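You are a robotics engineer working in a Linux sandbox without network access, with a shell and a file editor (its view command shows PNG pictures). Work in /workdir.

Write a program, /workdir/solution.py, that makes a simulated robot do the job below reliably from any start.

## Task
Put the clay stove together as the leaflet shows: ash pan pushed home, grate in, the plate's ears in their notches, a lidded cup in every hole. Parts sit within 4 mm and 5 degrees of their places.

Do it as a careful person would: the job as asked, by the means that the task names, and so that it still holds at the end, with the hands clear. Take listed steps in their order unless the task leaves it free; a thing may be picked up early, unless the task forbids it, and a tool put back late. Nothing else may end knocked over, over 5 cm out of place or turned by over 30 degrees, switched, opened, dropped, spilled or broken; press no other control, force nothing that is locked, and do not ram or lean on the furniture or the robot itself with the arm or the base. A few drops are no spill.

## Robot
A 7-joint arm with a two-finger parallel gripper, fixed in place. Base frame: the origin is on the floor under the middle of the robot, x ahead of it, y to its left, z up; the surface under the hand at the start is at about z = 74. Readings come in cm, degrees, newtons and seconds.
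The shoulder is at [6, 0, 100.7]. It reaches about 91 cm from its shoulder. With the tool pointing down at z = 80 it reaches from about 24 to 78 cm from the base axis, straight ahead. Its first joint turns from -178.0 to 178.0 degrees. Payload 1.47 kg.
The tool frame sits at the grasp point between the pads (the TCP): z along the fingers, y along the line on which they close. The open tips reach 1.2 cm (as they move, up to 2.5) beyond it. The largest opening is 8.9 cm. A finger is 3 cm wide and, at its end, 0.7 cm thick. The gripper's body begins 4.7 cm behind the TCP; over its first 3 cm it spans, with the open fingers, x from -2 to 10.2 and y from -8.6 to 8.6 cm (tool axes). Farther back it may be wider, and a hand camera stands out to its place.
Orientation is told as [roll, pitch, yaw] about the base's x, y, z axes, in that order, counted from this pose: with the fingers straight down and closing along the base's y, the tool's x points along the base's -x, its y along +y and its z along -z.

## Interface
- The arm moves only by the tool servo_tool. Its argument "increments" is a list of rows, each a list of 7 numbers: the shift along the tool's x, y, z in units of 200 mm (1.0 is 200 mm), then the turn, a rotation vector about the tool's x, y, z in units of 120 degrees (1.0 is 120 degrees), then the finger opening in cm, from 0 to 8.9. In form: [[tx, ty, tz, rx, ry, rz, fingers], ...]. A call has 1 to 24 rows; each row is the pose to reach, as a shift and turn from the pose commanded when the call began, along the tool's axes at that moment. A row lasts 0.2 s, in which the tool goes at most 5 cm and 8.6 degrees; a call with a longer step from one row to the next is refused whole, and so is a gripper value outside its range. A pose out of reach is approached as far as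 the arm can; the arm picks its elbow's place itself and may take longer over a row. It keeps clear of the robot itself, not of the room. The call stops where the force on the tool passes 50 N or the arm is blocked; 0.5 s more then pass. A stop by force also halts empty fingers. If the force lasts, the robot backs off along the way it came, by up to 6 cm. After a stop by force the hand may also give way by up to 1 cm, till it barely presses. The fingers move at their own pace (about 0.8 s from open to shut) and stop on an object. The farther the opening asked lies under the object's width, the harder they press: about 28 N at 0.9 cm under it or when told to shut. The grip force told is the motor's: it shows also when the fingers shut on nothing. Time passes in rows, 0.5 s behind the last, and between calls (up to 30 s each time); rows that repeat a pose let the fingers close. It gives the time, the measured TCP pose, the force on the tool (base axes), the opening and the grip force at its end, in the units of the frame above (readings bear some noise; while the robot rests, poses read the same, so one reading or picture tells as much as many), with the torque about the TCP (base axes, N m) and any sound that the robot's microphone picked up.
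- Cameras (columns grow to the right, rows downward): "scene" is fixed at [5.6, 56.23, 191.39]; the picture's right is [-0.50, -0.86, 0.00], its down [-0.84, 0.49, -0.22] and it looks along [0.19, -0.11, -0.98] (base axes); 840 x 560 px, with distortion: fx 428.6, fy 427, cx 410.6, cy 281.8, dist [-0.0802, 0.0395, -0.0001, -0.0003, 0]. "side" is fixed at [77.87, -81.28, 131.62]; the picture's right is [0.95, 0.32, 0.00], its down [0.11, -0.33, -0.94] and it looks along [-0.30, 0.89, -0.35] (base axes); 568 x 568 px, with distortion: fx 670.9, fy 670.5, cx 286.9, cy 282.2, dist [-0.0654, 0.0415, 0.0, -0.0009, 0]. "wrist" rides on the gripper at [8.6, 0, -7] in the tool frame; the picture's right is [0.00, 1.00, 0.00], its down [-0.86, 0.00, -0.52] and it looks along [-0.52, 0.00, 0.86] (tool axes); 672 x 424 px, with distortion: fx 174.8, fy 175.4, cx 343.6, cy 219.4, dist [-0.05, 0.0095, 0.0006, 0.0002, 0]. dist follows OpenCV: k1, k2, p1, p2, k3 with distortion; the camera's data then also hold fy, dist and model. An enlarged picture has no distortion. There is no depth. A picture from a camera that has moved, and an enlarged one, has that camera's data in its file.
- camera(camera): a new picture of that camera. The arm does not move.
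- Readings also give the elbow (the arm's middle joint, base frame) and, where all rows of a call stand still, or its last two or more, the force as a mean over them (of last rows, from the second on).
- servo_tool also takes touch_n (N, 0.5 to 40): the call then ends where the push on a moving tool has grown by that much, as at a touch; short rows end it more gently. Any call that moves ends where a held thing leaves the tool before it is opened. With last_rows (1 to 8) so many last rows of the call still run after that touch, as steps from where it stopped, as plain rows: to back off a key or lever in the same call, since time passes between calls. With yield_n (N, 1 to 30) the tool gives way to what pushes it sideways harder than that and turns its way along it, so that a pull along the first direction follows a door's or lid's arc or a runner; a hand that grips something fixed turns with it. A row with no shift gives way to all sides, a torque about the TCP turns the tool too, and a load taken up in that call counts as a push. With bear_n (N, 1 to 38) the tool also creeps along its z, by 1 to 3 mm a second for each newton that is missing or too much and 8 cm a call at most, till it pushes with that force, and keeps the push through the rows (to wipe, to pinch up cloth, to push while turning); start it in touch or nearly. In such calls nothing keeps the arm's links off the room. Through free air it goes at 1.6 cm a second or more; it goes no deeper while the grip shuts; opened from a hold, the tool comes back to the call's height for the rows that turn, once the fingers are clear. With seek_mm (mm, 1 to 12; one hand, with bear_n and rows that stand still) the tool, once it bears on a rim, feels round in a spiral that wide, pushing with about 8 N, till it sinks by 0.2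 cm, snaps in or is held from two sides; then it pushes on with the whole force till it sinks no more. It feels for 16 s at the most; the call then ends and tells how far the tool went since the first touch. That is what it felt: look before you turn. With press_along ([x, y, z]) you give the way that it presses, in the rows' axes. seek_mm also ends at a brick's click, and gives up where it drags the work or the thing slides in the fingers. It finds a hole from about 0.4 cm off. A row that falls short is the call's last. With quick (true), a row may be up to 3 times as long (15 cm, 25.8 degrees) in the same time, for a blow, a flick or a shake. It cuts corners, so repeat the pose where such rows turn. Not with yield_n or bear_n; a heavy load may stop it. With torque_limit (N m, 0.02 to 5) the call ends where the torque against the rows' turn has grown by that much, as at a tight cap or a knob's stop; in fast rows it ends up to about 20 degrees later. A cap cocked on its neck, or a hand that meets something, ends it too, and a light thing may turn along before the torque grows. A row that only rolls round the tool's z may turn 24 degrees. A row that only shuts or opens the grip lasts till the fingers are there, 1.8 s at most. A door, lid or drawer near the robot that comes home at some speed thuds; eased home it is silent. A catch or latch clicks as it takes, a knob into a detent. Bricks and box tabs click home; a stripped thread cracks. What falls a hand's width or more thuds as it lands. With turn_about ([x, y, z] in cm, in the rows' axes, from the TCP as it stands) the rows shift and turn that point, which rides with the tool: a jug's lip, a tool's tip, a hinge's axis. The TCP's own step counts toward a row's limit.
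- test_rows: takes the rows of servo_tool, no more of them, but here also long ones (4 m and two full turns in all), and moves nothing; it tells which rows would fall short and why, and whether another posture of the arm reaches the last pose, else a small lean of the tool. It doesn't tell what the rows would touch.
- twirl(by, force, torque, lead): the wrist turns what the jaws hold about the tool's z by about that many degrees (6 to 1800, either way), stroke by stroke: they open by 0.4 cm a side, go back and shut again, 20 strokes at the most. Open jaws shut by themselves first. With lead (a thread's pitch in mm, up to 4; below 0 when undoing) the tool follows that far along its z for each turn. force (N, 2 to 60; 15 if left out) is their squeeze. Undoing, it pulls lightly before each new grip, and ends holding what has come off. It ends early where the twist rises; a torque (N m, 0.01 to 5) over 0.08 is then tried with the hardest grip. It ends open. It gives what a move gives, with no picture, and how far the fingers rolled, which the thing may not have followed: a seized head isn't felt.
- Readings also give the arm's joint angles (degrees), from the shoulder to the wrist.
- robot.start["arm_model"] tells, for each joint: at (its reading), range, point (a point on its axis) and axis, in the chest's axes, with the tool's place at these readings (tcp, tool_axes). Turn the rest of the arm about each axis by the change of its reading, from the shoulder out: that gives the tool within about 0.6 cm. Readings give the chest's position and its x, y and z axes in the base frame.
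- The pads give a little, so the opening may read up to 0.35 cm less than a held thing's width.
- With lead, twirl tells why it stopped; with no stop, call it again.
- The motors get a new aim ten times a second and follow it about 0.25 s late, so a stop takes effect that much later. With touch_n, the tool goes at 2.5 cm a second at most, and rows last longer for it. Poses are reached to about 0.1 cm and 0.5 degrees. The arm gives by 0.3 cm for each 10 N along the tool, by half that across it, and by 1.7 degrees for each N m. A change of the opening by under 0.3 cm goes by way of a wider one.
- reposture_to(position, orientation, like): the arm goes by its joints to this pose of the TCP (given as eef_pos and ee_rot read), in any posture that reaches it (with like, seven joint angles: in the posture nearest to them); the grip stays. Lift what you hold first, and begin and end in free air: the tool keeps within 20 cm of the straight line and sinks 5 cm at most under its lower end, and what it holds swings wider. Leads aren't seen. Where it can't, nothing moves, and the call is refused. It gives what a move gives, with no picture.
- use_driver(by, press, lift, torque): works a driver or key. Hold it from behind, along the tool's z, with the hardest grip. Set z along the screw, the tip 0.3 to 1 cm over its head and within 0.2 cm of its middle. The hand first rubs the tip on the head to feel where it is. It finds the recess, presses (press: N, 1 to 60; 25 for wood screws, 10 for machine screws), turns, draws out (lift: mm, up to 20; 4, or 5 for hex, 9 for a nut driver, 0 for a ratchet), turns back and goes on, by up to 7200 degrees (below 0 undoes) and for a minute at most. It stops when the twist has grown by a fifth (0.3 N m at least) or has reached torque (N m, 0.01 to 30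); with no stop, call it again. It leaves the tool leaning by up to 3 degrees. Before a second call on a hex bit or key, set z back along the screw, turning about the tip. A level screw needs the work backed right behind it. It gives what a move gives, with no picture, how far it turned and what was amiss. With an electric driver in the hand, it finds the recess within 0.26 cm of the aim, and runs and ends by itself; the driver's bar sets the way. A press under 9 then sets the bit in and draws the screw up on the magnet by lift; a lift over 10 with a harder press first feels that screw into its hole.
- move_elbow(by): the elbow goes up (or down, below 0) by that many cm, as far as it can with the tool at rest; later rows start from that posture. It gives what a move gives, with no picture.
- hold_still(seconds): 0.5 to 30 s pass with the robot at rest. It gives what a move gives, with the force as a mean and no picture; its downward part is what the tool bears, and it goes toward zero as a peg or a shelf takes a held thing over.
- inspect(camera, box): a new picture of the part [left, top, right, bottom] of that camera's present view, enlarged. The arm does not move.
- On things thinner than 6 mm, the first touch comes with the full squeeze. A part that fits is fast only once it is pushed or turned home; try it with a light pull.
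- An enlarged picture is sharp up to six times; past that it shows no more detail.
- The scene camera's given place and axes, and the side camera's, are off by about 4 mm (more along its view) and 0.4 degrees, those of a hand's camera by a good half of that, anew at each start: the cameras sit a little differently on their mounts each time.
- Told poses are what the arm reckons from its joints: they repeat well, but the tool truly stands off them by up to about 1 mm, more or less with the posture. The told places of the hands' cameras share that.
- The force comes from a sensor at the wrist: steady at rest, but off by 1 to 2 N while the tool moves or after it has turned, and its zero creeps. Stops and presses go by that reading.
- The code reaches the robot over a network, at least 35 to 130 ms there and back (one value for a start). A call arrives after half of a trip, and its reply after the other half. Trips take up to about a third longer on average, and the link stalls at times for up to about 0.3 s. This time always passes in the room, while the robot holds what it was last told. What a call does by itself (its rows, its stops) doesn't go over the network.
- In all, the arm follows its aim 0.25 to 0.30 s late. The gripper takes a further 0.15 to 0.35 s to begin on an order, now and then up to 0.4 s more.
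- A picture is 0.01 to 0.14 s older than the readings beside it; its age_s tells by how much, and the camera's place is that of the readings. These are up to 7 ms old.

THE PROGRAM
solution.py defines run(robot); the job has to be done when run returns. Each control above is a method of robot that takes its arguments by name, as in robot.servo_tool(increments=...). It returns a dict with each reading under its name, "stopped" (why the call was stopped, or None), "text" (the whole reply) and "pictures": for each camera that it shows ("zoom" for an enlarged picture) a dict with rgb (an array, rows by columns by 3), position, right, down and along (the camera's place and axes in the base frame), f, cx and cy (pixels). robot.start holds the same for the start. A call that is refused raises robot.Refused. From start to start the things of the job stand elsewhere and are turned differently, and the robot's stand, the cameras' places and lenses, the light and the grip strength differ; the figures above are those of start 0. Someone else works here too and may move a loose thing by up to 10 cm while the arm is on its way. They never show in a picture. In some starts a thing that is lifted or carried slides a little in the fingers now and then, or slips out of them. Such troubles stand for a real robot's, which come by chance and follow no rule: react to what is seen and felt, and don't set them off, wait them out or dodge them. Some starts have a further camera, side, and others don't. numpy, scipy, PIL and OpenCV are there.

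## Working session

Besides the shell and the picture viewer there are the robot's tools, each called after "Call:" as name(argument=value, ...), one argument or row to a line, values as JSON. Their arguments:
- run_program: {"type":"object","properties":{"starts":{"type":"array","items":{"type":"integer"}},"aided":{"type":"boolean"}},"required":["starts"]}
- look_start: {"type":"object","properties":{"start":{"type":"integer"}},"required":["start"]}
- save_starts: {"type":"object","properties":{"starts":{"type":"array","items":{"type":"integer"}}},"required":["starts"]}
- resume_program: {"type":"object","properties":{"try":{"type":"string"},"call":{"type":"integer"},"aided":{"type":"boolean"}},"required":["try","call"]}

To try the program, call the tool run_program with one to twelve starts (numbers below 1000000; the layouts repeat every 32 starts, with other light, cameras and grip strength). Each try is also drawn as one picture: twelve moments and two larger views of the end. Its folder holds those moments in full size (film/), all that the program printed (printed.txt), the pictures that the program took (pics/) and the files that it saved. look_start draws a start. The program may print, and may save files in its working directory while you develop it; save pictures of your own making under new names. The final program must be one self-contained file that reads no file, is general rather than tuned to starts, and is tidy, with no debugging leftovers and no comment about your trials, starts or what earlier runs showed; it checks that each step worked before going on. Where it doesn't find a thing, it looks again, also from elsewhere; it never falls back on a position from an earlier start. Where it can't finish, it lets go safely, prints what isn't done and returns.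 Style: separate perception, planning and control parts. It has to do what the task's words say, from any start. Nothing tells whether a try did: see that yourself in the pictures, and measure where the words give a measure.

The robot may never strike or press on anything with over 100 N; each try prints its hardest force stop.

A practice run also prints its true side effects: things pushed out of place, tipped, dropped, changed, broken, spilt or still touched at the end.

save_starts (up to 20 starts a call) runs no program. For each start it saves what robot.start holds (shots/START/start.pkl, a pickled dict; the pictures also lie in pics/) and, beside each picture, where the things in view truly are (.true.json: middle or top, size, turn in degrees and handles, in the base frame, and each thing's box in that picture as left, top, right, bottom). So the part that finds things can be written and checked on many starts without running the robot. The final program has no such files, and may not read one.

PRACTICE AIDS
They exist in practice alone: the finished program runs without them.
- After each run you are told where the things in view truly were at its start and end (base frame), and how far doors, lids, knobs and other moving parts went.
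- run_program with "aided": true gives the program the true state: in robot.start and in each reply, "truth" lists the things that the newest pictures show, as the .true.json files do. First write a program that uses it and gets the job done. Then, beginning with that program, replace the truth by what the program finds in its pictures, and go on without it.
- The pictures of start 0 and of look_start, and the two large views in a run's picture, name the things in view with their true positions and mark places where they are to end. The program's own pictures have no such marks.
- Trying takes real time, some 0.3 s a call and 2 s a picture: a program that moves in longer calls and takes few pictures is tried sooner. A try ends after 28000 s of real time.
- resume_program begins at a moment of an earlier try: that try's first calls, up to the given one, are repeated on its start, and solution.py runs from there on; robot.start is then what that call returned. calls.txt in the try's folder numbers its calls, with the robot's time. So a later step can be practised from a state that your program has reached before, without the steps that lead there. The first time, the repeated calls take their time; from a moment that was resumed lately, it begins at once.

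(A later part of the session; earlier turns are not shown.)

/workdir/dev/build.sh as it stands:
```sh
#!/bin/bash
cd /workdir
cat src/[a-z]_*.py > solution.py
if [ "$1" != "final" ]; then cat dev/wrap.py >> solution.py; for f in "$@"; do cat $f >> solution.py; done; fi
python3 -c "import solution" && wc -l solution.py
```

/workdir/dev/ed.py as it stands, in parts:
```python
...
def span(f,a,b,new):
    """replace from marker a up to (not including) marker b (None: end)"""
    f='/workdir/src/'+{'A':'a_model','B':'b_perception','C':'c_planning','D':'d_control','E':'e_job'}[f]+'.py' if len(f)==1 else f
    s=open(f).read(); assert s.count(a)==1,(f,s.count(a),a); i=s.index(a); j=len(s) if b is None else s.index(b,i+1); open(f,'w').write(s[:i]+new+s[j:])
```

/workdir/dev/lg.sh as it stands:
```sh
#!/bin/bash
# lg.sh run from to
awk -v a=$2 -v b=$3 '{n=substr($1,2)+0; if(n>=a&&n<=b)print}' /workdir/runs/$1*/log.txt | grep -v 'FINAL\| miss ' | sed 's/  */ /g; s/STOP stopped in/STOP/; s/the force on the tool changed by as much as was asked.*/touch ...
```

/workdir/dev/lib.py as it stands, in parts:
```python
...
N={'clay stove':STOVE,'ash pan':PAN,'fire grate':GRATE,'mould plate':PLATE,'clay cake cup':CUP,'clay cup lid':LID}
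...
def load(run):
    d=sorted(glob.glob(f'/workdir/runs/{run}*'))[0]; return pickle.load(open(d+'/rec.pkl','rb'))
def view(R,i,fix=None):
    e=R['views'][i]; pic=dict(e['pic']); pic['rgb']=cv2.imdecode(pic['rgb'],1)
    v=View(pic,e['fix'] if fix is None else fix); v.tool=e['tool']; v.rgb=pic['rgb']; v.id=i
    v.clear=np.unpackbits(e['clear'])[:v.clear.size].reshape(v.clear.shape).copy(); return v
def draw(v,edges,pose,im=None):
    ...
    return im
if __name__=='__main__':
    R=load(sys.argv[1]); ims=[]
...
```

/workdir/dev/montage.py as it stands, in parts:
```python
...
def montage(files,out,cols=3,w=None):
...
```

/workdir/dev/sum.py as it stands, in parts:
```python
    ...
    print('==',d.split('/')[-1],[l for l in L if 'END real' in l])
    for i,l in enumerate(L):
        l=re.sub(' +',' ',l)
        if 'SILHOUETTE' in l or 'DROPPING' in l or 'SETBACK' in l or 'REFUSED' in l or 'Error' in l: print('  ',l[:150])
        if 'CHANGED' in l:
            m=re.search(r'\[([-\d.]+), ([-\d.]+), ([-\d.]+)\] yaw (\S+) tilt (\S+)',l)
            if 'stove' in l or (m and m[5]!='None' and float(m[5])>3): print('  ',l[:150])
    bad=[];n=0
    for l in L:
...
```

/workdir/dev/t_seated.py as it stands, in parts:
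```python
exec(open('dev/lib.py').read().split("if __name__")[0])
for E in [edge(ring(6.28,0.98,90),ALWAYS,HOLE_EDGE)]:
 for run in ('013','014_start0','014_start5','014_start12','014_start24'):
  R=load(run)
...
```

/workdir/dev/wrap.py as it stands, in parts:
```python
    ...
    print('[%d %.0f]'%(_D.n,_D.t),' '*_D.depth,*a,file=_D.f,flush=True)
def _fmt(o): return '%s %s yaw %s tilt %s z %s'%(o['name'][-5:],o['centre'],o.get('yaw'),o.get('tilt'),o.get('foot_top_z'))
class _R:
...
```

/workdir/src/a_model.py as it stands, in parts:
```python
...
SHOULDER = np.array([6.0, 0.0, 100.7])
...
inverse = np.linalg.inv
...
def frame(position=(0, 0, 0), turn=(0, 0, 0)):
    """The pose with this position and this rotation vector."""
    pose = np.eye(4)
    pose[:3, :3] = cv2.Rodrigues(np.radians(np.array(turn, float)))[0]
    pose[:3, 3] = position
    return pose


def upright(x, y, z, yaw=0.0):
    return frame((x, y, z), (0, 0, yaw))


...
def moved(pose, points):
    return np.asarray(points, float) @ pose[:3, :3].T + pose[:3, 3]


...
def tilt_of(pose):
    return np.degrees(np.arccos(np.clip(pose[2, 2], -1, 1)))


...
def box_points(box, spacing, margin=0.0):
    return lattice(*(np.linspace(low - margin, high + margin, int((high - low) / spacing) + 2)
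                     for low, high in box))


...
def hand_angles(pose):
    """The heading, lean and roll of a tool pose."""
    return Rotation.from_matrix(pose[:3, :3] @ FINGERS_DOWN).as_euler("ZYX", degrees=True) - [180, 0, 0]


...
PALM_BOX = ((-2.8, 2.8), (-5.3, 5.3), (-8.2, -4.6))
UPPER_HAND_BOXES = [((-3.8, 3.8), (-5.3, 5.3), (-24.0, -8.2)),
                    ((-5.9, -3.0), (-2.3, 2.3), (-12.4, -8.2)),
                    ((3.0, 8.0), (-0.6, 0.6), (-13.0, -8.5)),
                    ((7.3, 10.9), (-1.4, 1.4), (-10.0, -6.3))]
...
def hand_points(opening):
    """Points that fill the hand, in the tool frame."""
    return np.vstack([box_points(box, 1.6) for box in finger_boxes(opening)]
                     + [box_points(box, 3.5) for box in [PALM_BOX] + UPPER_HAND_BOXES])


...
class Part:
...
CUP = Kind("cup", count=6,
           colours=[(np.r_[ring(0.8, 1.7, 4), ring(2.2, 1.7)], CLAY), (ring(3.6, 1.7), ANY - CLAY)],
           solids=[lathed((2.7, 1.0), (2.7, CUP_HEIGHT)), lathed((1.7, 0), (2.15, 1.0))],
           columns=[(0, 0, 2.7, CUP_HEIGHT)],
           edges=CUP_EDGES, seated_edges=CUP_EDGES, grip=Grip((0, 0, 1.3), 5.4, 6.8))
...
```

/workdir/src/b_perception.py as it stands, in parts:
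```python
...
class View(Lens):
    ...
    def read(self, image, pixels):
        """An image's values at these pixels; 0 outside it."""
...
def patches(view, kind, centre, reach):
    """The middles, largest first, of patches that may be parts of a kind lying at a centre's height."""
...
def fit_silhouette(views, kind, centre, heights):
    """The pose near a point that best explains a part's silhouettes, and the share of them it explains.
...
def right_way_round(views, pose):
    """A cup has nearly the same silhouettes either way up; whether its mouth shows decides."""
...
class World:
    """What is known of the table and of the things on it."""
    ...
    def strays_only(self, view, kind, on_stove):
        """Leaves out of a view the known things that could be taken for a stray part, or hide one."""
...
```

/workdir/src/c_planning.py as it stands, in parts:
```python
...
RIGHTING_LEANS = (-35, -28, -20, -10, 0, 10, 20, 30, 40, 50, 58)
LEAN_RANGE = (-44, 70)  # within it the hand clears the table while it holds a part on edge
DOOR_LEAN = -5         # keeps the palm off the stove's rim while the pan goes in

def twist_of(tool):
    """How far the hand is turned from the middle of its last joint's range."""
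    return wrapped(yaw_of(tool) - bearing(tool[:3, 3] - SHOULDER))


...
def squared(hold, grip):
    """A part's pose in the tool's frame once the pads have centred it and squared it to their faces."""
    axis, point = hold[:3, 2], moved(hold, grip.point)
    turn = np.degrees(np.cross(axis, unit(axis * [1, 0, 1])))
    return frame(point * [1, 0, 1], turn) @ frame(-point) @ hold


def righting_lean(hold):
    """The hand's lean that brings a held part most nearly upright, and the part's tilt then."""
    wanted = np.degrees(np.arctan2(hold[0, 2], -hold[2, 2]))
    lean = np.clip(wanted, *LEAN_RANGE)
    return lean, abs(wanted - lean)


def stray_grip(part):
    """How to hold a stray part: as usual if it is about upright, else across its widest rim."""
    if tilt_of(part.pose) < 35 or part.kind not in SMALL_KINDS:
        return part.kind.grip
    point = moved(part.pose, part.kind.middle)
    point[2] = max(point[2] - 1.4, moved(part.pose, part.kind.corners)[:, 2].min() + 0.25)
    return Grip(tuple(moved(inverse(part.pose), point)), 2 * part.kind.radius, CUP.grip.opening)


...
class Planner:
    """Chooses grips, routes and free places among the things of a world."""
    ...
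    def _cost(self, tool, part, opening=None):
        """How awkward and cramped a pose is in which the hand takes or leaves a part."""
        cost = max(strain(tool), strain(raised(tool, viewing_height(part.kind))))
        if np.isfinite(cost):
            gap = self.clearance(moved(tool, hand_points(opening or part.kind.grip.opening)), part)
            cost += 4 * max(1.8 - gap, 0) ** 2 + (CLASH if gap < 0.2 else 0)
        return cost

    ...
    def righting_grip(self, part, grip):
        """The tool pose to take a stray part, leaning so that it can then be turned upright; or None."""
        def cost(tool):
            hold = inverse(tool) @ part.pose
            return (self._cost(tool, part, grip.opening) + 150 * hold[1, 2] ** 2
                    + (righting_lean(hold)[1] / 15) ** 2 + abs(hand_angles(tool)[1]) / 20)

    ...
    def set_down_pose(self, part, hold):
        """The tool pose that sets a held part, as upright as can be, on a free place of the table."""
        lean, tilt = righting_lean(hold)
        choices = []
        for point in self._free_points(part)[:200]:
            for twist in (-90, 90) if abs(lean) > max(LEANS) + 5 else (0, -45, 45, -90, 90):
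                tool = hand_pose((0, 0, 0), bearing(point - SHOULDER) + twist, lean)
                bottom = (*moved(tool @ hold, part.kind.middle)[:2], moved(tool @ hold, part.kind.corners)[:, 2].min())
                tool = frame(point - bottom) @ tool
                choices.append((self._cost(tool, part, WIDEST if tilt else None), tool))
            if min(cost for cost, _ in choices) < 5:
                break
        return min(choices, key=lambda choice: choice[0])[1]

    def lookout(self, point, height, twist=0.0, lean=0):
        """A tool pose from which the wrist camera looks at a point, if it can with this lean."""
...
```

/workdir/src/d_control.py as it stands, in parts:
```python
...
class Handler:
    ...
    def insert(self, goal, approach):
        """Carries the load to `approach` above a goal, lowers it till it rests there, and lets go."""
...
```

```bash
                self.seat(kind, goal)
        views = [self.stove_view(14, twist) for twist in (-80, 80)]
        if not all([self.confirm(part, part.pose, views, 0.7) for part in self.world.of(kind, seated=True)]):
            raise Setback(f"a {kind.name} has come out of its place")

    def fit_grate(self):
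        self.seat(GRATE, raised(self.world.stove, GRATE_Z), approach=6.5)

    def fit_plate(self):
        self.seat(PLATE, raised(self.world.stove, PLATE_Z))

    def fit_cups(self):
        plate = self.world.of(PLATE, seated=True)[0].pose
        self.seat_all(CUP, [plate @ upright(*hole, CUP_IN_PLATE) for hole in HOLES])

    def fit_lids(self):
        self.seat_all(LID, [raised(cup.pose, LID_ON_CUP) for cup in self.world.of(CUP, seated=True)])

    # ---- The whole ----

    def recover(self):
        """Frees the hand and sees how things lie around it."""
        self.hand.free_hand()
        if self.world.stove is not None:
            self.world.notice(self.eyes.wrist(), self.arm.pose[:2, 3], 25)

    def withdraw(self):
        self.hand.free_hand()
        self.hand.travel(polar_pose(bearing(self.arm.pose[:3, 3] - SHOULDER), 38, TABLE_Z + 34))

    def attempt(self, name, step, tries):
        """Tries a step till it works; tells whether it did."""
        for number in range(tries):
            try:
                if number:
                    self.recover()
                step()
                return True
            except Setback as setback:
                print(f"{name}: {setback}")
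        return False

    def run(self):
        steps = [("finding the parts", self.find_things, 4), ("ash pan", self.fit_pan, 12),
                 ("grate", self.fit_grate, 10), ("mould plate", self.fit_plate, 10),
                 ("cups", self.fit_cups, 24), ("lids", self.fit_lids, 24)]
        while steps and self.attempt(*steps[0]):
            steps.pop(0)
        self.attempt("withdrawing", self.withdraw, 3)
        print("Not done: " + ", ".join(step[0] for step in steps) if steps else "The stove is put together.")


def run(robot):
    Job(robot).run()
''')
W='/workdir/dev/wrap.py'
span(W,'def measure(view,edges','_calibrate=calibrate','''def measure(views,edges,guess,*a,**k):
    p,s=_measure(views,edges,guess,*a,**k); kind=_kind(edges)
    _log('measure pic',*[v.id for v in views],kind and kind.name,p[:3,3],'yaw %.1f tilt %.1f share %.2f'%(yaw_of(p),tilt_of(p),s),'moved',p[:3,3]-guess[:3,3],_vs(kind,p) if kind else '')
    for view in views: _views[view.id]=_pack(view); _D.rec.append(dict(id=view.id,kind=kind and kind.name,edges=edges,guess=guess,pose=p,share=s,truth=_D.truth,args=a))
    return p,s
_fs=fit_silhouette
def fit_silhouette(views,kind,centre,heights):
    t=_tm.process_time(); p,s=_fs(views,kind,centre,heights)
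    _log('SILHOUETTE pic',*[v.id for v in views],kind.name,p[:3,3],'tilt %.0f share %.2f cpu %.0f'%(tilt_of(p),s,_tm.process_time()-t),_vs(kind,p))
    for v in views: _views[v.id]=_pack(v)
    _D.sil.append(dict(ids=[v.id for v in views],kind=kind.name,centre=centre,heights=heights,pose=p,share=s,truth=_D.truth))
    return p,s
_D.sil=[]
''')
sub(W,'dict(rec=_D.rec,views=_views)','dict(rec=_D.rec,views=_views,sil=_D.sil)')
sub(W,"if callable(_f) and _n not in(","if callable(_f) and not isinstance(_f,staticmethod) and _n[0]!='_' and _n not in('suspects','look_at',")
E
cat > dev/drop.py <<'E'

# dev only: lets parts fall on the way, to exercise the recovery
_rng=np.random.default_rng(int(_tm.time()*1000)%100000)
_DROP={'ash pan':0.3,'grate':0.4,'mould plate':0.3,'cup':0.35,'lid':0.35}
_fr=Handler._follow_route
def _follow(s,goal):
    if s.load and not s.load.astray and _rng.random()<_DROP[s.load.kind.name]:
        rows=paced([s.arm.aim,*s.planner.route(s.arm.aim,goal,s.arm.joints[-1],s.grip.width,s.load,s.hold)],3.0)
        k=_rng.integers(max(4,len(rows)-12),len(rows)+1)
        s.arm._send(rows[:k]); _log('DROPPING',s.load.kind.name,'from',(s.arm.pose@s.hold)[:3,3],'stove dist %.1f'%apart(s.arm.pose,s.world.stove))
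        f=s.arm.fingers; s.arm.grip(s.grip.width+0.9); s.arm.move(raised(s.arm.aim,3)); s.arm.grip(f); return
    _fr(s,goal)
Handler._follow_route=_follow
E
sed -i "s/if 'SETBACK' in l or/if 'SILHOUETTE' in l or 'DROPPING' in l or 'SETBACK' in l or/; s/print('  ',l\[:130\])/print('  ',l[:150])/" dev/sum.py
dev/build.sh dev/drop.py; python3 -m pyflakes solution.py 2>&1 | head; cat dev/t_plan.py | head -20
```

```text
1732 solution.py
python3.13: No module named pyflakes
import sys,pickle,json,glob,time
exec(''.join(open(f).read() for f in sorted(glob.glob('src/[a-d]_*.py'))))
np.set_printoptions(precision=1,suppress=True,linewidth=150)
N={'ash pan':PAN,'fire grate':GRATE,'mould plate':PLATE,'clay cake cup':CUP,'clay cup lid':LID}
import os
LF=pickle.load(open('dev/leaf.pkl','rb')) if os.path.exists('dev/leaf.pkl') else {}
for i in [int(a) for a in sys.argv[1:]] or range(32):
    T=json.load(open(f'shots/{i}/pics/000_scene.true.json'))['things']
    for f in glob.glob(f'shots/{i}/pics/*.true.json')+glob.glob(f'shots/{i+32}/pics/*.true.json'):
        for o in json.load(open(f))['things']:
            if o['name'] in N and not any(np.linalg.norm(np.subtract(o['centre'],q['centre']))<3 for q in T): T.append(o)
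    w=World(np.array([6,0]))
    if i not in LF:
        s=pickle.load(open(f'shots/{i}/start.pkl','rb')); w.survey(View(s['pictures']['scene'],np.eye(4))); w.shift(np.array(T[0]['centre'])-w.stove[:3,3]); LF[i]=(w.leaflet,w.table); pickle.dump(LF,open('dev/leaf.pkl','wb'))
    w.leaflet,w.table=LF[i]; w.stove=upright(*T[0]['centre'][:2],74,T[0]['yaw'])
    w.parts=[Part(N[o['name']],upright(*o['centre'][:2],74,o['yaw'])) for o in T[1:]]
    P=Planner(w); out=[]; t0=time.time()
    def show(p,t,tag):
        if t is None: out.append(tag+':NONE'); return
        a=grip_pose(p.pose,p.kind.grip,t.heading,t.lean); g=[P.clearance(moved(x,hand_points(p.kind.grip.opening)),p).min() for x in (a,t.release)]
```

```bash
cd /workdir; cat > dev/t_sil.py <<'E'
exec(open('dev/lib.py').read().split("if __name__")[0])
R=load('014_start24'); r=[r for r in R['rec'] if r['id']==128][0]; print(r['share'])
w=World(SHOULDER[:2]); T=r['truth']; w.stove=upright(*T[0]['centre'][:2],74,T[0]['yaw']); w.leaflet,w.table=pickle.load(open('dev/leaf.pkl','rb'))[24]
for o in T[1:]:
    k=N[o['name']]; w.parts.append(Part(k,upright(*o['centre'][:2],o['foot_top_z'][0],o['yaw']),seated=o['foot_top_z'][0]>74.3,astray=o['tilt']>5))
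p=[p for p in w.parts if p.astray][0]
vs=[w.strays_only(view(R,i),CUP,False) for i in (128,127)]
print(patches(vs[1],CUP,moved(w.stove,(0,0,1.5)),85))
t=time.time(); pose,s=fit_silhouette(vs,CUP,moved(p.pose,CUP.middle)+[.5,.5,0],(74,76.5)); print(moved(pose,CUP.middle),tilt_of(pose),s,time.time()-t)
pose=right_way_round(vs,pose); print(moved(pose,CUP.middle),tilt_of(pose))
p.pose=frame((36.5,-37,76.4),(180,0,0)); P=Planner(w); g=stray_grip(p); t=time.time(); tool=P.righting_grip(p,g); print(g,tool[:3,3],hand_angles(tool),twist_of(tool),P._cost(tool,p),time.time()-t)
h=squared(inverse(tool)@p.pose,g); print(righting_lean(h)); rel=P.set_down_pose(p,h); print(rel[:3,3],hand_angles(rel),twist_of(rel),tilt_of(rel@h),moved(rel,hand_points(5.4))[:,2].min(),time.time()-t)
print(P.lookout(moved(p.pose,CUP.middle),15,110,-22)[:3,3])
E
python3 dev/t_sil.py
```

```text
0.3619047619047619
[array([ 36.8 , -37.38,  75.5 ])]
[ 36.5  -36.87  74.74] 179.38827334350273 0.9661236100336178 1.904853343963623
[ 36.5  -36.87  74.74] 179.38827334350273
Grip(point=(np.float64(0.0), np.float64(0.0), np.float64(2.1500000000000057)), width=np.float64(5.400000000000001), opening=6.8) [ 36.76 -37.45  76.91] [-60. -35.   0.] -9.397552179086034 0.40635249072322677 0.5612962245941162
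(np.float64(70.0), np.float64(75.0))
[60.13 11.24 76.72] [-80.62  70.     0.  ] -92.35342473190526 74.99999999999999 73.97910875540157 0.5759356021881104
[ 39.35 -32.16  88.61]
```

```bash
cd /workdir; python3 - <<'E'
import sys; sys.path.insert(0,'/workdir/dev'); from ed import *
span('C','def righting_lean','def stray_grip','''def righting_lean(kind, hold):
    """The lean that sets a held part down most nearly upright, with the hand off the table; and its tilt then."""
    leans = np.arange(-50, 76)
    up = np.array([np.sin(np.radians(leans)), 0 * leans, -np.cos(np.radians(leans))])
    hand = np.vstack([box_points(box, 20) for box in [PALM_BOX] + UPPER_HAND_BOXES])
    gaps = (hand @ up).min(0) - (moved(hold, kind.corners) @ up).min(0)
    tilts = np.where(gaps > 0.8, np.degrees(np.arccos(np.clip(hold[:3, 2] @ up, -1, 1))), 360)
    return leans[tilts.argmin()], tilts.min()


''')
sub('C','''LEAN_RANGE = (-44, 70)  # within it the hand clears the table while it holds a part on edge
''','')
sub('C','righting_lean(hold)[1]','righting_lean(part.kind, hold)[1]')
sub('C','lean, tilt = righting_lean(hold)','lean, tilt = righting_lean(part.kind, hold)')
sub('C','WIDEST if tilt else None','WIDEST if tilt > 20 else None')
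E
sed -i 's/righting_lean(h)/righting_lean(CUP,h)/' dev/t_sil.py; python3 dev/t_sil.py | tail -4; dev/build.sh dev/drop.py
```

```text
Grip(point=(np.float64(0.0), np.float64(0.0), np.float64(2.1500000000000057)), width=np.float64(5.400000000000001), opening=6.8) [ 36.76 -37.45  76.91] [-60. -35.   0.] -9.397552179086034 0.40635249072322677 0.46021509170532227
(np.int64(66), np.float64(79.0))
[60.13 11.24 76.87] [-80.62  66.    -0.  ] -92.35252848668131 79.0 74.56233897057729 0.47499561309814453
[ 39.35 -32.16  88.61]
1734 solution.py
```

Call:
run_program(
  starts=[28,11,13],
  aided=true,
)

```text
start 28: the program ran to its end; ended at 826 s after 468 calls; force stops 23, the hardest at 59 N; side effects: none; picture: runs/015_start28/film.png
truly, at the start (base frame, cm): clay stove middle [50.8, 3.5, 79.3], turned -93.0 degrees; ash pan middle [30.1, 39.4, 75.6], turned 10.0 degrees; fire grate middle [31.8, 20.6, 75.7], turned -92.0 degrees; mould plate middle [56.6, 39.5, 76.2], turned -73.0 degrees; clay cake cup middle [37.3, -26.8, 75.2], turned -174.0 degrees; clay cup lid middle [27.9, -8.1, 75.7], turned 86.0 degrees; clay cake cup middle [59.9, -24.1, 75.2], turned -98.0 degrees; clay cup lid middle [59.3, -15.3, 75.7], turned -76.0 degrees; clay cake cup middle [55.1, -41.7, 75.2], turned 0.0 degrees; clay cup lid middle [34.8, -41.1, 75.7], turned 82.0 degrees; clay cake cup middle [45.3, -15.0, 75.2], turned -71.0 degrees; clay cup lid middle [28.9, -0.1, 75.7], turned -66.0 degrees; clay cake cup middle [47.5, -24.9, 75.2], turned -90.0 degrees; clay cup lid middle [29.3, -18.9, 75.7], turned 98.0 degrees; clay cake cup middle [44.7, -40.9, 75.2], turned -103.0 degrees; clay cup lid middle [28.7, -32.0, 75.7], turned 131.0 degrees
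truly, at the end (base frame, cm): clay stove middle [50.8, 3.5, 79.3], turned -92.0 degrees; ash pan middle [45.2, 3.6, 76.2], turned -91.0 degrees; fire grate middle [50.7, 3.4, 80.7], turned -122.0 degrees; mould plate middle [50.7, 3.4, 85.9], turned -92.0 degrees; clay cake cup middle [53.9, -2.7, 85.1], turned -86.0 degrees; clay cup lid middle [27.9, -8.1, 75.7], turned 86.0 degrees; clay cake cup middle [54.4, 9.1, 85.1], turned 12.0 degrees; clay cup lid middle [59.5, -7.6, 75.6], turned 98.0 degrees; clay cake cup middle [43.9, 3.5, 85.1], turned 103.0 degrees; clay cup lid middle [34.8, -41.1, 75.7], turned 82.0 degrees; clay cake cup middle [57.5, 3.0, 85.1], turned -57.0 degrees; clay cup lid middle [36.9, -14.2, 75.7], turned -62.0 degrees; clay cake cup middle [47.5, 9.4, 85.1], turned -115.0 degrees; clay cup lid middle [29.3, -18.9, 75.7], turned 98.0 degrees; clay cake cup middle [47.0, -2.5, 85.1], turned -62.0 degrees; clay cup lid middle [28.7, -32.0, 75.7], turned 131.0 degrees
he arm did not arrive: stopped in row 6: the force on the tool passed its limit at 50 N (the readings are from after the stop); the commanded pose is now the measured one
lids: the arm did not arrive: stopped in row 6: the force on the tool passed its limit at 50 N (the readings are from after the stop); the commanded pose is now the measured one
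lids: the arm did not arrive: stopped in row 6: the force on the tool passed its limit at 56 N (the readings are from after the stop); the commanded pose is now the measured one
lids: the arm did not arrive: stopped in row 6: the force on the tool passed its limit at 57 N (the readings are from after the stop); the commanded pose is now the measured one
lids: the arm did not arrive: stopped in row 6: the force on the tool passed its limit at 57 N (the readings are from after the stop); the commanded pose is now the measured one
lids: the arm did not arrive: stopped in row 6: the force on the tool passed its limit at 57 N (the readings are from after the stop); the commanded pose is now the measured one
lids: the arm did not arrive: stopped in row 6: the force on the tool passed its limit at 59 N (the readings are from after the stop); the commanded pose is now the measured one
lids: the arm did not arrive: stopped in row 6: the force on the tool passed its limit at 57 N (the readings are from after the stop); the commanded pose is now the measured one
lids: the arm did not arrive: stopped in row 6: the force on the tool passed its limit at 50 N (the readings are from after the stop); the commanded pose is now the measured one
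lids: the arm did not arrive: stopped in row 6: the force on the tool passed its limit at 58 N (the readings are from after the stop); the commanded pose is now the measured one
lids: the arm did not arrive: stopped in row 6: the force on the tool passed its limit at 58 N (the readings are from after the stop); the commanded pose is now the measured one
lids: the arm did not arrive: stopped in row 6: the force on the tool passed its limit at 58 N (the readings are from after the stop); the commanded pose is now the measured one
lids: the arm did not arrive: stopped in row 6: the force on the tool passed its limit at 58 N (the readings are from after the stop); the commanded pose is now the measured one
lids: the arm did not arrive: stopped in row 6: the force on the tool passed its limit at 59 N (the readings are from after the stop); the commanded pose is now the measured one
Not done: lids

start 11: the program ran to its end; ended at 268 s after 131 calls; force stops 0; side effects: none; picture: runs/015_start11/film.png
truly, at the start (base frame, cm): clay stove middle [45.3, 40.9, 79.3], turned -44.0 degrees; ash pan middle [16.0, 56.4, 75.6], turned 64.0 degrees; fire grate middle [29.8, 26.7, 75.7], turned -136.0 degrees; mould plate middle [33.8, 73.2, 76.2], turned 140.0 degrees; clay cake cup middle [68.0, 34.4, 75.2], turned 42.0 degrees; clay cup lid middle [73.7, 25.6, 75.7], turned -97.0 degrees; clay cake cup middle [75.4, 3.2, 75.2], turned 178.0 degrees; clay cup lid middle [43.3, 12.7, 75.7], turned -51.0 degrees; clay cake cup middle [66.6, -2.1, 75.2], turned 43.0 degrees; clay cup lid middle [60.5, 11.9, 75.7], turned 18.0 degrees; clay cake cup middle [59.9, 27.1, 75.2], turned -52.0 degrees; clay cup lid middle [53.9, 17.6, 75.7], turned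 74.0 degrees; clay cake cup middle [67.8, 17.1, 75.2], turned -157.0 degrees; clay cup lid middle [56.4, 1.5, 75.7], turned -13.0 degrees; clay cake cup middle [89.1, 12.3, 75.2], turned -144.0 degrees; clay cup lid middle [36.5, 16.9, 75.7], turned 141.0 degrees
truly, at the end (base frame, cm): clay stove middle [45.2, 40.9, 79.3], turned -43.0 degrees; ash pan middle [32.1, 41.3, 75.1], turned 178.0 degrees; fire grate middle [19.8, 42.8, 75.7], turned -154.0 degrees; mould plate middle [33.8, 73.2, 76.2], turned 140.0 degrees; clay cake cup middle [68.0, 34.4, 75.2], turned 42.0 degrees; clay cup lid middle [73.7, 25.6, 75.7], turned -97.0 degrees; clay cake cup middle [75.4, 3.2, 75.2], turned 178.0 degrees; clay cup lid middle [43.3, 12.7, 75.7], turned -51.0 degrees; clay cake cup middle [66.6, -2.1, 75.2], turned 43.0 degrees; clay cup lid middle [60.5, 11.9, 75.7], turned 18.0 degrees; clay cake cup middle [59.9, 27.1, 75.2], turned -52.0 degrees; clay cup lid middle [53.9, 17.6, 75.7], turned 74.0 degrees; clay cake cup middle [67.8, 17.1, 75.2], turned -157.0 degrees; clay cup lid middle [56.4, 1.5, 75.7], turned -13.0 degrees; clay cake cup middle [89.1, 12.3, 75.2], turned -144.0 degrees; clay cup lid middle [36.5, 16.9, 75.7], turned 141.0 degrees
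ash pan: the ash pan slipped out
ash pan: the arm did not arrive: out of reach
ash pan: the arm did not arrive: out of reach
ash pan: the arm did not arrive: out of reach
ash pan: the arm did not arrive: out of reach
ash pan: the arm did not arrive: out of reach
ash pan: the arm did not arrive: out of reach
ash pan: the arm did not arrive: out of reach
ash pan: the arm did not arrive: out of reach
ash pan: the arm did not arrive: out of reach
ash pan: the arm did not arrive: out of reach
ash pan: the arm did not arrive: out of reach
withdrawing: the arm did not arrive: out of reach
Not done: ash pan, grate, mould plate, cups, lids

start 13: the program ran to its end; ended at 1055 s after 583 calls; force stops 0; side effects: none; picture: runs/015_start13/film.png
truly, at the start (base frame, cm): clay stove middle [45.7, 38.8, 79.3], turned -38.0 degrees; ash pan middle [9.0, 66.1, 75.6], turned -137.0 degrees; fire grate middle [20.8, 50.3, 75.7], turned 133.0 degrees; mould plate middle [35.1, 71.7, 76.2], turned 143.0 degrees; clay cake cup middle [63.8, 28.3, 75.2], turned -48.0 degrees; clay cup lid middle [48.6, 15.9, 75.7], turned -143.0 degrees; clay cake cup middle [72.9, 22.8, 75.2], turned -35.0 degrees; clay cup lid middle [71.7, 11.6, 75.7], turned 156.0 degrees; clay cake cup middle [80.5, 18.7, 75.2], turned -37.0 degrees; clay cup lid middle [61.2, 12.9, 75.7], turned 139.0 degrees; clay cake cup middle [56.9, 24.5, 75.2], turned -39.0 degrees; clay cup lid middle [38.6, 8.8, 75.7], turned 154.0 degrees; clay cake cup middle [67.1, 0.7, 75.2], turned 94.0 degrees; clay cup lid middle [30.1, 26.7, 75.7], turned -53.0 degrees; clay cake cup middle [81.9, 7.7, 75.2], turned 36.0 degrees; clay cup lid middle [53.3, 4.4, 75.7], turned -67.0 degrees
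truly, at the end (base frame, cm): clay stove middle [45.7, 38.8, 79.3], turned -38.0 degrees; ash pan middle [42.3, 34.4, 76.2], turned -39.0 degrees; fire grate middle [45.8, 38.9, 80.7], turned 106.0 degrees; mould plate middle [45.8, 39.0, 85.9], turned 141.0 degrees; clay cake cup middle [52.6, 38.0, 85.1], turned -83.0 degrees; clay cup lid middle [52.7, 38.1, 87.4], turned -120.0 degrees; clay cake cup middle [43.3, 45.3, 85.1], turned -48.0 degrees; clay cup lid middle [71.7, 11.6, 75.7], turned 156.0 degrees; clay cake cup middle [48.3, 32.7, 85.1], turned -143.0 degrees; clay cup lid middle [43.5, 45.0, 87.7], turned 166.0 degrees; clay cake cup middle [50.2, 44.4, 85.1], turned -49.0 degrees; clay cup lid middle [38.6, 8.8, 75.7], turned 154.0 degrees; clay cake cup middle [39.2, 40.0, 85.1], turned 160.0 degrees; clay cup lid middle [50.3, 44.4, 87.4], turned -90.0 degrees; clay cake cup middle [41.6, 33.7, 85.1], turned 71.0 degrees; clay cup lid middle [53.3, 4.4, 75.7], turned -67.0 degrees
ash pan: the ash pan slipped out
mould plate: the mould plate slipped out
cups: the cup slipped out
cups: the cup does not sit properly
cups: the cup slipped out
cups: the arm did not arrive: stopped in row 11: the held thing left the tool; the commanded pose is now the measured one
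cups: the cup slipped out
cups: the fingers did not close on the cup
cups: the cup slipped out
cups: the cup slipped out
cups: the cup slipped out
cups: the cup slipped out
lids: the lid slipped out
lids: the arm did not arrive: out of reach
lids: the arm did not arrive: out of reach
lids: the arm did not arrive: out of reach
lids: the arm did not arrive: out of reach
lids: the arm did not arrive: out of reach
lids: the arm did not arrive: out of reach
lids: the arm did not arrive: out of reach
lids: the arm did not arrive: out of reach
lids: the arm did not arrive: out of reach
lids: the arm did not arrive: out of reach
lids: the arm did not arrive: out of reach
lids: the arm did not arrive: out of reach
lids: the arm did not arrive: out of reach
lids: the arm did not arrive: out of reach
lids: the arm did not arrive: out of reach
lids: the arm did not arrive: out of reach
lids: the arm did not arrive: out of reach
lids: the arm did not arrive: out of reach
lids: the arm did not arrive: out of reach
lids: the arm did not arrive: out of reach
lids: the arm did not arrive: out of reach
lids: the arm did not arrive: out of reach
lids: the arm did not arrive: out of reach
withdrawing: the arm did not arrive: out of reach
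withdrawing: the arm did not arrive: out of reach
Not done: lids
```

```bash
cd /workdir; python3 dev/sum.py 015 | cut -c1-160
```

```text
== 015_start11 ['[131 268]  END real 173 cpu 28 pics 38']
   [34 71] DROPPING ash pan from [26.36 41.25 86.24] stove dist 18.9
   [35 72] CHANGED h pan [32.1, 41.3, 75.1] yaw 178.0 tilt 177 z [73.0, 77.3]
   [37 74] SETBACK the ash pan slipped out
   [49 100] SILHOUETTE pic 45 47 49 ash pan [32.54 40.93 74.94] tilt 11 share 0.85 cpu 2 err [ 0.73 -0.36 1.41] dyaw -177.9 true tilt 177
   [51 107] SETBACK the arm did not arrive: out of reach
   [53 110] SETBACK the arm did not arrive: out of reach
   [63 127] SILHOUETTE pic 59 61 63 ash pan [32.6 40.98 74.94] tilt 13 share 0.86 cpu 3 err [ 0.85 -0.32 1.41] dyaw -177.5 true tilt 177
   [65 136] SETBACK the arm did not arrive: out of reach
   [67 138] SETBACK the arm did not arrive: out of reach
   [77 156] SILHOUETTE pic 73 75 77 ash pan [32.73 40.77 74.85] tilt 3 share 0.86 cpu 2 err [ 0.71 -0.53 1.35] dyaw -177.9 true tilt 177
   [79 163] SETBACK the arm did not arrive: out of reach
   [81 166] SETBACK the arm did not arrive: out of reach
   [91 183] SILHOUETTE pic 87 89 91 ash pan [32.81 40.93 75.1 ] tilt 7 share 0.86 cpu 2 err [ 0.9 -0.37 1.59] dyaw -178.9 true tilt 177
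   [94 196] SETBACK the arm did not arrive: out of reach
   [96 199] SETBACK the arm did not arrive: out of reach
   [105 213] SILHOUETTE pic 101 103 105 ash pan [32.74 41.02 75.04] tilt 8 share 0.86 cpu 2 err [ 0.86 -0.33 1.52] dyaw -177.6 true tilt 177
   [108 226] SETBACK the arm did not arrive: out of reach
   [110 229] SETBACK the arm did not arrive: out of reach
   [119 244] SILHOUETTE pic 115 117 119 ash pan [32.69 40.93 74.84] tilt 5 share 0.86 cpu 3 err [ 0.73 -0.34 1.34] dyaw -179.1 true tilt 177
   [123 257] SETBACK the arm did not arrive: out of reach
   [125 260] SETBACK the arm did not arrive: out of reach
   final 15 15 ['h pan 10.40 t177 y-139', 'grate 25.95 t0 y-111', 'plate 35.60 t0 y-177', 'e cup 19.61 t0 y85', 'p lid 28.37 t0 y-54']
== 015_start13 ['[583 1055]  END real 859 cpu 59 pics 143']
   [33 71] DROPPING ash pan from [31.96 23.31 86.6 ] stove dist 20.8
   [36 75] SETBACK the ash pan slipped out
   [83 163] DROPPING mould plate from [40.94 60.99 86.54] stove dist 22.3
   [86 167] SETBACK the mould plate slipped out
   [124 227] DROPPING cup from [52.64 37.78 88.34] stove dist 7.0
   [127 231] SETBACK the cup slipped out
   [138 251] SILHOUETTE pic 134 136 138 cup [52.52 37.94 87.32] tilt 179 share 0.98 cpu 2 err [0.11 0.02 1.02] dyaw 0.0 true tilt 0
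   [176 323] SETBACK the cup does not sit properly
   [185 338] SILHOUETTE pic 181 183 185 cup [43.65 45.33 84.19] tilt 4 share 0.98 cpu 2 err [0.07 0.11 0.09] dyaw 0.0 true tilt 4
   [202 377] DROPPING cup from [40.51 46.98 86.92] stove dist 9.7
   [205 380] SETBACK the cup slipped out
   [216 400] SILHOUETTE pic 212 214 216 cup [40.58 46.9 84.83] tilt 1 share 0.98 cpu 2 err [ 0.07 0.02 -0.07] dyaw 0.0 true tilt 0
   [221 415] SETBACK the arm did not arrive: stopped in row 11: the held thing left the tool; the commanded pose is now the measured one
   [245 454] DROPPING cup from [53.92 31.64 88.32] stove dist 10.9
   [248 458] SETBACK the cup slipped out
   [261 484] SILHOUETTE pic 257 259 261 cup [53.49 33.21 87.88] tilt 97 share 0.80 cpu 2 err [-1.3 1.29 1.63] dyaw 0.0 true tilt 0
   [264 493] CHANGED e cup [53.7, 32.1, 86.7] yaw -9.0 tilt 21 z [84.4, 88.9]
   [265 494] CHANGED e cup [53.9, 32.8, 87.0] yaw -17.0 tilt 41 z [84.0, 89.9]
   [265 494] SETBACK the fingers did not close on the cup
   [266 496] CHANGED e cup [54.5, 33.4, 86.3] yaw -13.0 tilt 6 z [84.7, 87.8]
   [275 516] SILHOUETTE pic 271 273 275 cup [54.48 33.58 85.08] tilt 6 share 0.98 cpu 2 err [ 0.06 0.08 -0.03] dyaw 0.0 true tilt 6
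   [291 552] DROPPING cup from [45.87 35.54 90.25] stove dist 3.2
   [292 553] CHANGED e cup [45.8, 35.6, 86.9] yaw -56.0 tilt 33 z [83.9, 89.9]
   [294 556] SETBACK the cup slipped out
   [305 574] SILHOUETTE pic 301 303 305 cup [45.82 36.22 85.97] tilt 33 share 0.99 cpu 2 err [ 0.07 -0.03 0.07] dyaw 0.0 true tilt 33
   [321 610] DROPPING cup from [48.03 32.94 88.26] stove dist 6.2
   [324 613] SETBACK the cup slipped out
   [335 633] SILHOUETTE pic 331 333 335 cup [48.59 32.56 87.37] tilt 178 share 0.97 cpu 2 err [0.17 0.03 1.07] dyaw 0.0 true tilt 0
   [351 668] DROPPING cup from [47.05 33.96 89.74] stove dist 4.9
   [352 669] CHANGED e cup [48.1, 33.1, 85.7] yaw -76.0 tilt 27 z [83.1, 88.2]
   [354 672] SETBACK the cup slipped out
   [365 691] SILHOUETTE pic 361 363 365 cup [47.9 33.67 84.66] tilt 29 share 0.99 cpu 2 err [0.05 0.05 0.01] dyaw 0.0 true tilt 27
   [395 750] DROPPING cup from [40.46 39.26 89.32] stove dist 5.3
   [396 752] CHANGED e cup [39.7, 39.8, 85.8] yaw 131.0 tilt 24 z [83.1, 88.4]
   [398 754] SETBACK the cup slipped out
   [409 772] SILHOUETTE pic 405 407 409 cup [40.26 39.85 84.69] tilt 24 share 0.98 cpu 1 err [ 0.08 0.05 -0.01] dyaw 0.0 true tilt 24
   [488 918] DROPPING lid from [44.01 44.74 89.81] stove dist 6.2
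   [489 919] CHANGED p lid [43.6, 44.9, 87.7] yaw 176.0 tilt 14 z [85.2, 90.2]
   [491 922] SETBACK the lid slipped out
   [519 977] SILHOUETTE pic 515 517 519 lid [29.87 70.94 76.78] tilt 120 share 0.00 cpu 4 err [-14.1 24.55 -11.78] dyaw 0.0 true tilt 15
   [529 1002] SETBACK the arm did not arrive: out of reach
   [531 1004] SETBACK the arm did not arrive: out of reach
   [533 1006] SETBACK the arm did not arrive: out of reach
   [535 1008] SETBACK the arm did not arrive: out of reach
   [537 1010] SETBACK the arm did not arrive: out of reach
   [539 1012] SETBACK the arm did not arrive: out of reach
   [541 1014] SETBACK the arm did not arrive: out of reach
   [543 1015] SETBACK the arm did not arrive: out of reach
   [545 1017] SETBACK the arm did not arrive: out of reach
   [547 1019] SETBACK the arm did not arrive: out of reach
   [549 1021] SETBACK the arm did not arrive: out of reach
   [551 1022] SETBACK the arm did not arrive: out of reach
   [553 1024] SETBACK the arm did not arrive: out of reach
   [555 1026] SETBACK the arm did not arrive: out of reach
   [557 1028] SETBACK the arm did not arrive: out of reach
   [559 1030] SETBACK the arm did not arrive: out of reach
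   [561 1032] SETBACK the arm did not arrive: out of reach
   [563 1034] SETBACK the arm did not arrive: out of reach
   [565 1036] SETBACK the arm did not arrive: out of reach
   [567 1037] SETBACK the arm did not arrive: out of reach
   [569 1040] SETBACK the arm did not arrive: out of reach
   [571 1041] SETBACK the arm did not arrive: out of reach
   [573 1043] SETBACK the arm did not arrive: out of reach
   [575 1045] SETBACK the arm did not arrive: out of reach
   [577 1047] SETBACK the arm did not arrive: out of reach
   final 15 9 ['p lid 0.37 t0 y-82', 'p lid 33.52 t0 y-166', 'p lid 0.47 t15 y-156', 'e cup 0.39 t0 y-11', 'p lid 27.43 t0 y-168']
== 015_start28 ['[468 826]  END real 695 cpu 59 pics 119']
   [78 162] SETBACK the arm did not arrive: stopped in row 12: the held thing left the tool; the commanded pose is now the measured one
   [103 204] DROPPING cup from [55.4 -2.03 86.83] stove dist 7.2
   [106 208] SETBACK the cup slipped out
   [117 228] SILHOUETTE pic 113 115 117 cup [55.09 -2.27 84.82] tilt 31 share 0.97 cpu 2 err [ 0.02 -0.1 0.15] dyaw 0.0 true tilt 29
   [133 262] SETBACK the arm did not arrive: stopped in row 8: the held thing left the tool; the commanded pose is now the measured one
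   [150 289] SETBACK the cup does not sit properly
   [159 305] SILHOUETTE pic 155 157 159 cup [57.51 2.79 84.17] tilt 5 share 0.97 cpu 2 err [ 0. -0.21 0.07] dyaw 0.0 true tilt 4
   [176 344] DROPPING cup from [ 60.58 -16.75 79.59] stove dist 22.5
   [179 348] SETBACK the cup slipped out
   [196 372] SETBACK the cup does not sit properly
   [205 388] SILHOUETTE pic 201 203 205 cup [57.51 2.82 84.12] tilt 4 share 0.97 cpu 2 err [ 0.01 -0.1 0.02] dyaw 0.0 true tilt 4
   [237 452] DROPPING cup from [54.41 8.99 88.38] stove dist 6.6
   [240 456] SETBACK the cup slipped out
   [251 476] SILHOUETTE pic 247 249 251 cup [54.27 8.9 87.44] tilt 176 share 0.97 cpu 1 err [-0.06 -0.17 1.15] dyaw 0.0 true tilt 0
   [295 553] DROPPING cup from [40.71 34.19 79.57] stove dist 32.4
   [298 558] SETBACK the cup slipped out
   [308 570] DROPPING cup from [45.13 24.86 81.39] stove dist 22.2
   [311 574] SETBACK the cup slipped out
   [370 674] DROPPING lid from [59.29 -7.94 87.37] stove dist 14.2
   [371 675] CHANGED p lid [59.5, -7.7, 75.7] yaw 98.0 tilt 127 z [72.5, 78.8]
   [373 677] SETBACK the lid slipped out
   [377 685] SETBACK the arm did not arrive: stopped in row 13: the force on the tool passed its limit at 58 N (the readings are from after the stop); th
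   [381 691] SETBACK the arm did not arrive: stopped in row 6: the force on the tool passed its limit at 58 N (the readings are from after the stop); the
   [385 698] SETBACK the arm did not arrive: stopped in row 6: the force on the tool passed its limit at 59 N (the readings are from after the stop); the
   [389 704] SETBACK the arm did not arrive: stopped in row 6: the force on the tool passed its limit at 50 N (the readings are from after the stop); the
   [393 711] SETBACK the arm did not arrive: stopped in row 6: the force on the tool passed its limit at 57 N (the readings are from after the stop); the
   [397 718] SETBACK the arm did not arrive: stopped in row 6: the force on the tool passed its limit at 58 N (the readings are from after the stop); the
   [401 724] SETBACK the arm did not arrive: stopped in row 6: the force on the tool passed its limit at 58 N (the readings are from after the stop); the
   [405 730] SETBACK the arm did not arrive: stopped in row 6: the force on the tool passed its limit at 59 N (the readings are from after the stop); the
   [409 736] SETBACK the arm did not arrive: stopped in row 6: the force on the tool passed its limit at 59 N (the readings are from after the stop); the
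   [413 742] SETBACK the arm did not arrive: stopped in row 6: the force on the tool passed its limit at 50 N (the readings are from after the stop); the
   [417 748] SETBACK the arm did not arrive: stopped in row 6: the force on the tool passed its limit at 50 N (the readings are from after the stop); the
   [421 754] SETBACK the arm did not arrive: stopped in row 6: the force on the tool passed its limit at 56 N (the readings are from after the stop); the
   [425 760] SETBACK the arm did not arrive: stopped in row 6: the force on the tool passed its limit at 57 N (the readings are from after the stop); the
   [429 766] SETBACK the arm did not arrive: stopped in row 6: the force on the tool passed its limit at 57 N (the readings are from after the stop); the
   [433 773] SETBACK the arm did not arrive: stopped in row 6: the force on the tool passed its limit at 57 N (the readings are from after the stop); the
   [437 779] SETBACK the arm did not arrive: stopped in row 6: the force on the tool passed its limit at 59 N (the readings are from after the stop); the
   [441 785] SETBACK the arm did not arrive: stopped in row 6: the force on the tool passed its limit at 57 N (the readings are from after the stop); the
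   [445 790] SETBACK the arm did not arrive: stopped in row 6: the force on the tool passed its limit at 50 N (the readings are from after the stop); the
   [449 796] SETBACK the arm did not arrive: stopped in row 6: the force on the tool passed its limit at 58 N (the readings are from after the stop); the
   [453 802] SETBACK the arm did not arrive: stopped in row 6: the force on the tool passed its limit at 58 N (the readings are from after the stop); the
   [457 808] SETBACK the arm did not arrive: stopped in row 6: the force on the tool passed its limit at 58 N (the readings are from after the stop); the
   [461 814] SETBACK the arm did not arrive: stopped in row 6: the force on the tool passed its limit at 58 N (the readings are from after the stop); the
   [465 820] SETBACK the arm did not arrive: stopped in row 6: the force on the tool passed its limit at 59 N (the readings are from after the stop); the
   final 15 9 ['p lid 23.16 t0 y178', 'p lid 13.98 t128 y-170', 'e cup 0.26 t0 y-165', 'p lid 42.41 t0 y174', 'e cup 0.28 t0 y35']
```

```bash
cd /workdir; python3 - <<'E'
import sys; sys.path.insert(0,'/workdir/dev'); from ed import *
f='/workdir/dev/sum.py'
sub(f,"    for i,l in enumerate(L):\n        l=re.sub(' +',' ',l)\n","    last=[]\n    for i,l in enumerate(L):\n        l=re.sub(' +',' ',l).replace('the arm did not arrive: ','').replace('; the commanded pose is now the measured one','')\n        if 'SETBACK' in l:\n            last.append(re.sub(r'[\\d]','',l))\n            if len(last)>2 and len(set(last[-3:]))==1: continue\n")
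E
dev/lg.sh 015_start28 373 381 200| grep -v CHANGED; echo; dev/lg.sh 015_start28 143 150 | grep -v '>'; echo;  dev/lg.sh 015_start13 526 531 200| grep servo; echo; dev/lg.sh 015_start11 44 53 200| grep servo
```

```text
[373 677] . servo 1 [59.25,-7.9,94.76] [0.0,0.1,175.3] F [-0.2,0.1,-0.4] w 0.12 q [-14,14,7,103,-2,63,-2] 
[373 677] SETBACK the lid slipped out
[373 677] > recover
[373 677] > free_hand
[374 679] . servo 1 [59.25,-7.9,94.76] [0.0,0.1,175.3] F [-0.2,0.0,-0.2] w 1.45 q [-14,14,7,103,-2,63,-2] 
[375 680] . servo 6 [59.27,-7.89,100.77] [0.0,0.1,175.3] F [0.2,0.0,-0.2] w 1.45 q [-14,12,7,95,-1,72,-3] 
[376 680] world pic 376 lid(28.3,-8.0) lid(37.1,-14.5) lid(29.2,-19.5) lid(29.1,-32.5) lid(35.0,-41.2) lid(58.8,-7.6)
[376 680] > fit_lids
[376 680] > seat_all lid
[376 680] > seat lid
[376 680] > pick lid[58.8 -7.56 74. ]
[377 685] . servo 13 [59.26,-7.55,86.77] [1.3,-11.2,120.0] F [-0.2,0.6,2.4] w 3.6 q [-14,25,3,99,7,64,46] STOP row 13: the force on the tool passed its limit at 58 N (the readings are from after the s
[377 685] SETBACK the arm did not arrive: stopped in row 13: the force on the tool passed its limit at 58 N (the readings are from after the stop); the commanded pose is now the measured one
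[377 685] > recover
[377 685] > free_hand
[378 686] . servo 1 [59.3,-7.56,86.71] [0.5,-10.6,120.2] F [-0.2,-0.1,0.0] w 4.93 q [-14,24,3,101,7,63,45] {'stops so far': '1,the hardest at 58 N'} 
[379 688] . servo 7 [59.19,-7.56,92.77] [0.5,-10.5,120.2] F [-0.1,-0.4,-0.2] w 4.93 q [-14,20,3,96,7,71,46] {'stops so far': '1,the hardest at 58 N'} 
[380 688] world pic 380 lid(28.3,-8.0) lid(29.2,-19.5) lid(29.1,-32.5) lid(35.0,-41.2) lid(36.6,-14.2) lid(59.0,-7.2)
[380 688] > fit_lids
[380 688] > seat_all lid
[380 688] > seat lid
[380 688] > pick lid[59.04 -7.23 74. ]
[381 691] . servo 6 [59.51,-7.37,86.84] [0.6,-10.7,119.7] F [-2.2,-0.7,5.1] w 3.48 q [-13,25,2,100,8,63,46] STOP row 6: the force on the tool passed its limit at 58 N (the readings are from after the 
[381 691] SETBACK the arm did not arrive: stopped in row 6: the force on the tool passed its limit at 58 N (the readings are from after the stop); the commanded pose is now the measured one
[381 691] > recover
[381 691] > free_hand

[143 280] . servo 16 [57.5,3.05,90.86] [0.0,-0.2,177.8] F [0.0,-0.2,-0.8] w 5.28 q [-2,12,5,112,-1,56,6] 
[143 280] held [ 0. 0.05 -2.26] yaw -74.0 tilt 0 [87.4,89.8]
[144 280] measure pic 144 cup [57.44 2.96 87.39] yaw 27.7 tilt 0.0 share 1.00 moved [ 0.08 0.02 -0.05] err [-0.04 -0.14 -0.01] dyaw 0.0 true tilt 0
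[145 281] . servo 3 [57.4,2.91,90.95] [-0.4,0.2,177.7] F [-0.1,0.3,-0.7] w 5.28 q [-2,12,5,112,-1,56,6] 
[145 281] held [ 0. 0.09 -2.25] yaw -74.0 tilt 1 [87.5,89.9]
[146 283] . servo 7 4 [57.38,2.95,88.69] [-0.4,0.1,177.7] F [0.3,-0.5,-0.2] w 5.28 q [-2,13,5,114,-1,52,6] 
[146 283] held [ 0.02 0.05 -2.29] yaw -74.0 tilt 0 [85.2,87.7]
[147 286] . servo 14 8 [57.49,2.98,87.52] [-0.3,0.5,177.9] F [1.1,1.0,0.1] w 5.25 q [-2,14,5,115,-1,50,6] STOP row 12: touch
[147 286] held [ 0.01 0.12 -2.22] yaw -75.0 tilt 5 [83.8,86.8]
[148 288] . servo 1 [57.43,2.91,87.54] [-0.3,0.5,177.9] F [-0.4,0.0,-0.2] w 6.76 q [-2,14,5,115,-1,50,6] 
[149 289] . servo 5 [57.43,3.01,92.41] [-0.3,0.5,177.8] F [-0.3,0.1,-0.5] w 6.76 q [-2,11,5,111,-1,58,6] 
[150 289] measure pic 150 cup [57.44 2.83 84.06] yaw 27.7 tilt 3.3 share 1.00 moved [-0.15 -0.18 0. ] err [-0.02 -0.21 -0.04] dyaw 0.0 true tilt 4
[150 289] SETBACK the cup does not sit properly

[526 998] . servo 22 [48.8,51.68,90.69] [0.3,-23.3,142.1] F [0.1,-0.2,-0.1] w 8.83 q [41,49,3,56,21,79,76] 
[527 1000] . servo 5 [42.16,60.43,88.09] [0.1,-31.9,135.1] F [0.4,0.3,-0.1] w 8.88 q [47,52,5,59,30,69,84] 
[529 1002] . servo 20 [40.03,60.44,88.13] [0.2,-18.1,162.4] F [0.1,0.1,-0.3] w 8.88 q [54,71,3,20,15,94,73] {'out of reach,approached as far as the arm can': 'row 6 (row 6: the arm is stretched; short
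[530 1003] . servo 1 [40.03,60.44,88.11] [0.2,-18.2,162.4] F [0.1,-0.1,-0.1] w 8.88 q [54,71,3,20,15,94,73] 
[531 1004] . servo 6 [39.98,60.32,89.11] [0.0,-18.1,162.4] F [0.0,-0.1,-0.2] w 8.88 q [54,69,3,22,14,94,73] {'out of reach,approached as far as the arm can': 'row 2 (row 2: the arm is stretched; short

[44 92] . servo 21 [35.27,39.91,89.42] [0.2,-21.9,129.8] F [0.5,0.0,0.0] w 8.88 q [53,9,-8,121,30,52,77] 
[46 96] . servo 18 [33.17,46.91,90.19] [-0.1,-12.1,-119.9] F [-0.4,-0.3,0.7] w 8.88 q [58,27,3,90,-1,75,1] 
[48 100] . servo 18 [26.1,45.22,89.48] [0.2,-21.9,-10.0] F [-0.7,-2.3,2.0] w 8.88 q [60,9,15,121,-31,52,-76] 
[50 106] . servo 16 [32.63,40.87,83.28] [-0.2,10.1,-89.7] F [1.1,0.3,-0.5] w 8.88 q [46,10,9,131,9,31,-42] 
[51 107] . servo 4 [33.46,41.18,82.26] [2.2,10.8,-89.7] F [7.8,-0.8,17.0] w 8.99 q [47,12,8,132,6,26,-40] 
[52 108] . servo 1 [33.45,41.17,82.25] [2.2,10.7,-89.7] F [7.6,-0.5,16.8] w 8.99 q [47,12,8,132,6,26,-40] 
[53 110] . servo 7 [32.77,40.89,86.9] [-0.1,10.1,-89.9] F [0.4,-0.3,-0.5] w 8.88 q [46,6,9,130,8,36,-41] 
```

```bash
cd /workdir; grep -h leaflet runs/015_start28/log.txt | sed 's/.*leaflet/leaflet/' | head -2; python3 - <<'E'
exec(open('dev/lib.py').read().split("if __name__")[0])
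R=load('015_start28')
ids=sorted(R['views']); print(ids[:3])
ims=[draw(view(R,i),None,None) for i in (ids[0],380,144)]
print(pickle.load(open('dev/leaf.pkl','rb'))[28][0][:3,3])
r=[r for r in R['rec'] if r['id']==150][0]; ims.append(draw(view(R,150),r['edges'],r['pose']))
montage(ims,'view/m.jpg',2,672)
E
```

```text
leaflet [ 69.62 -19.53] -84
[4, 7, 9]
[ 69.34 -19.96  74.  ]
```

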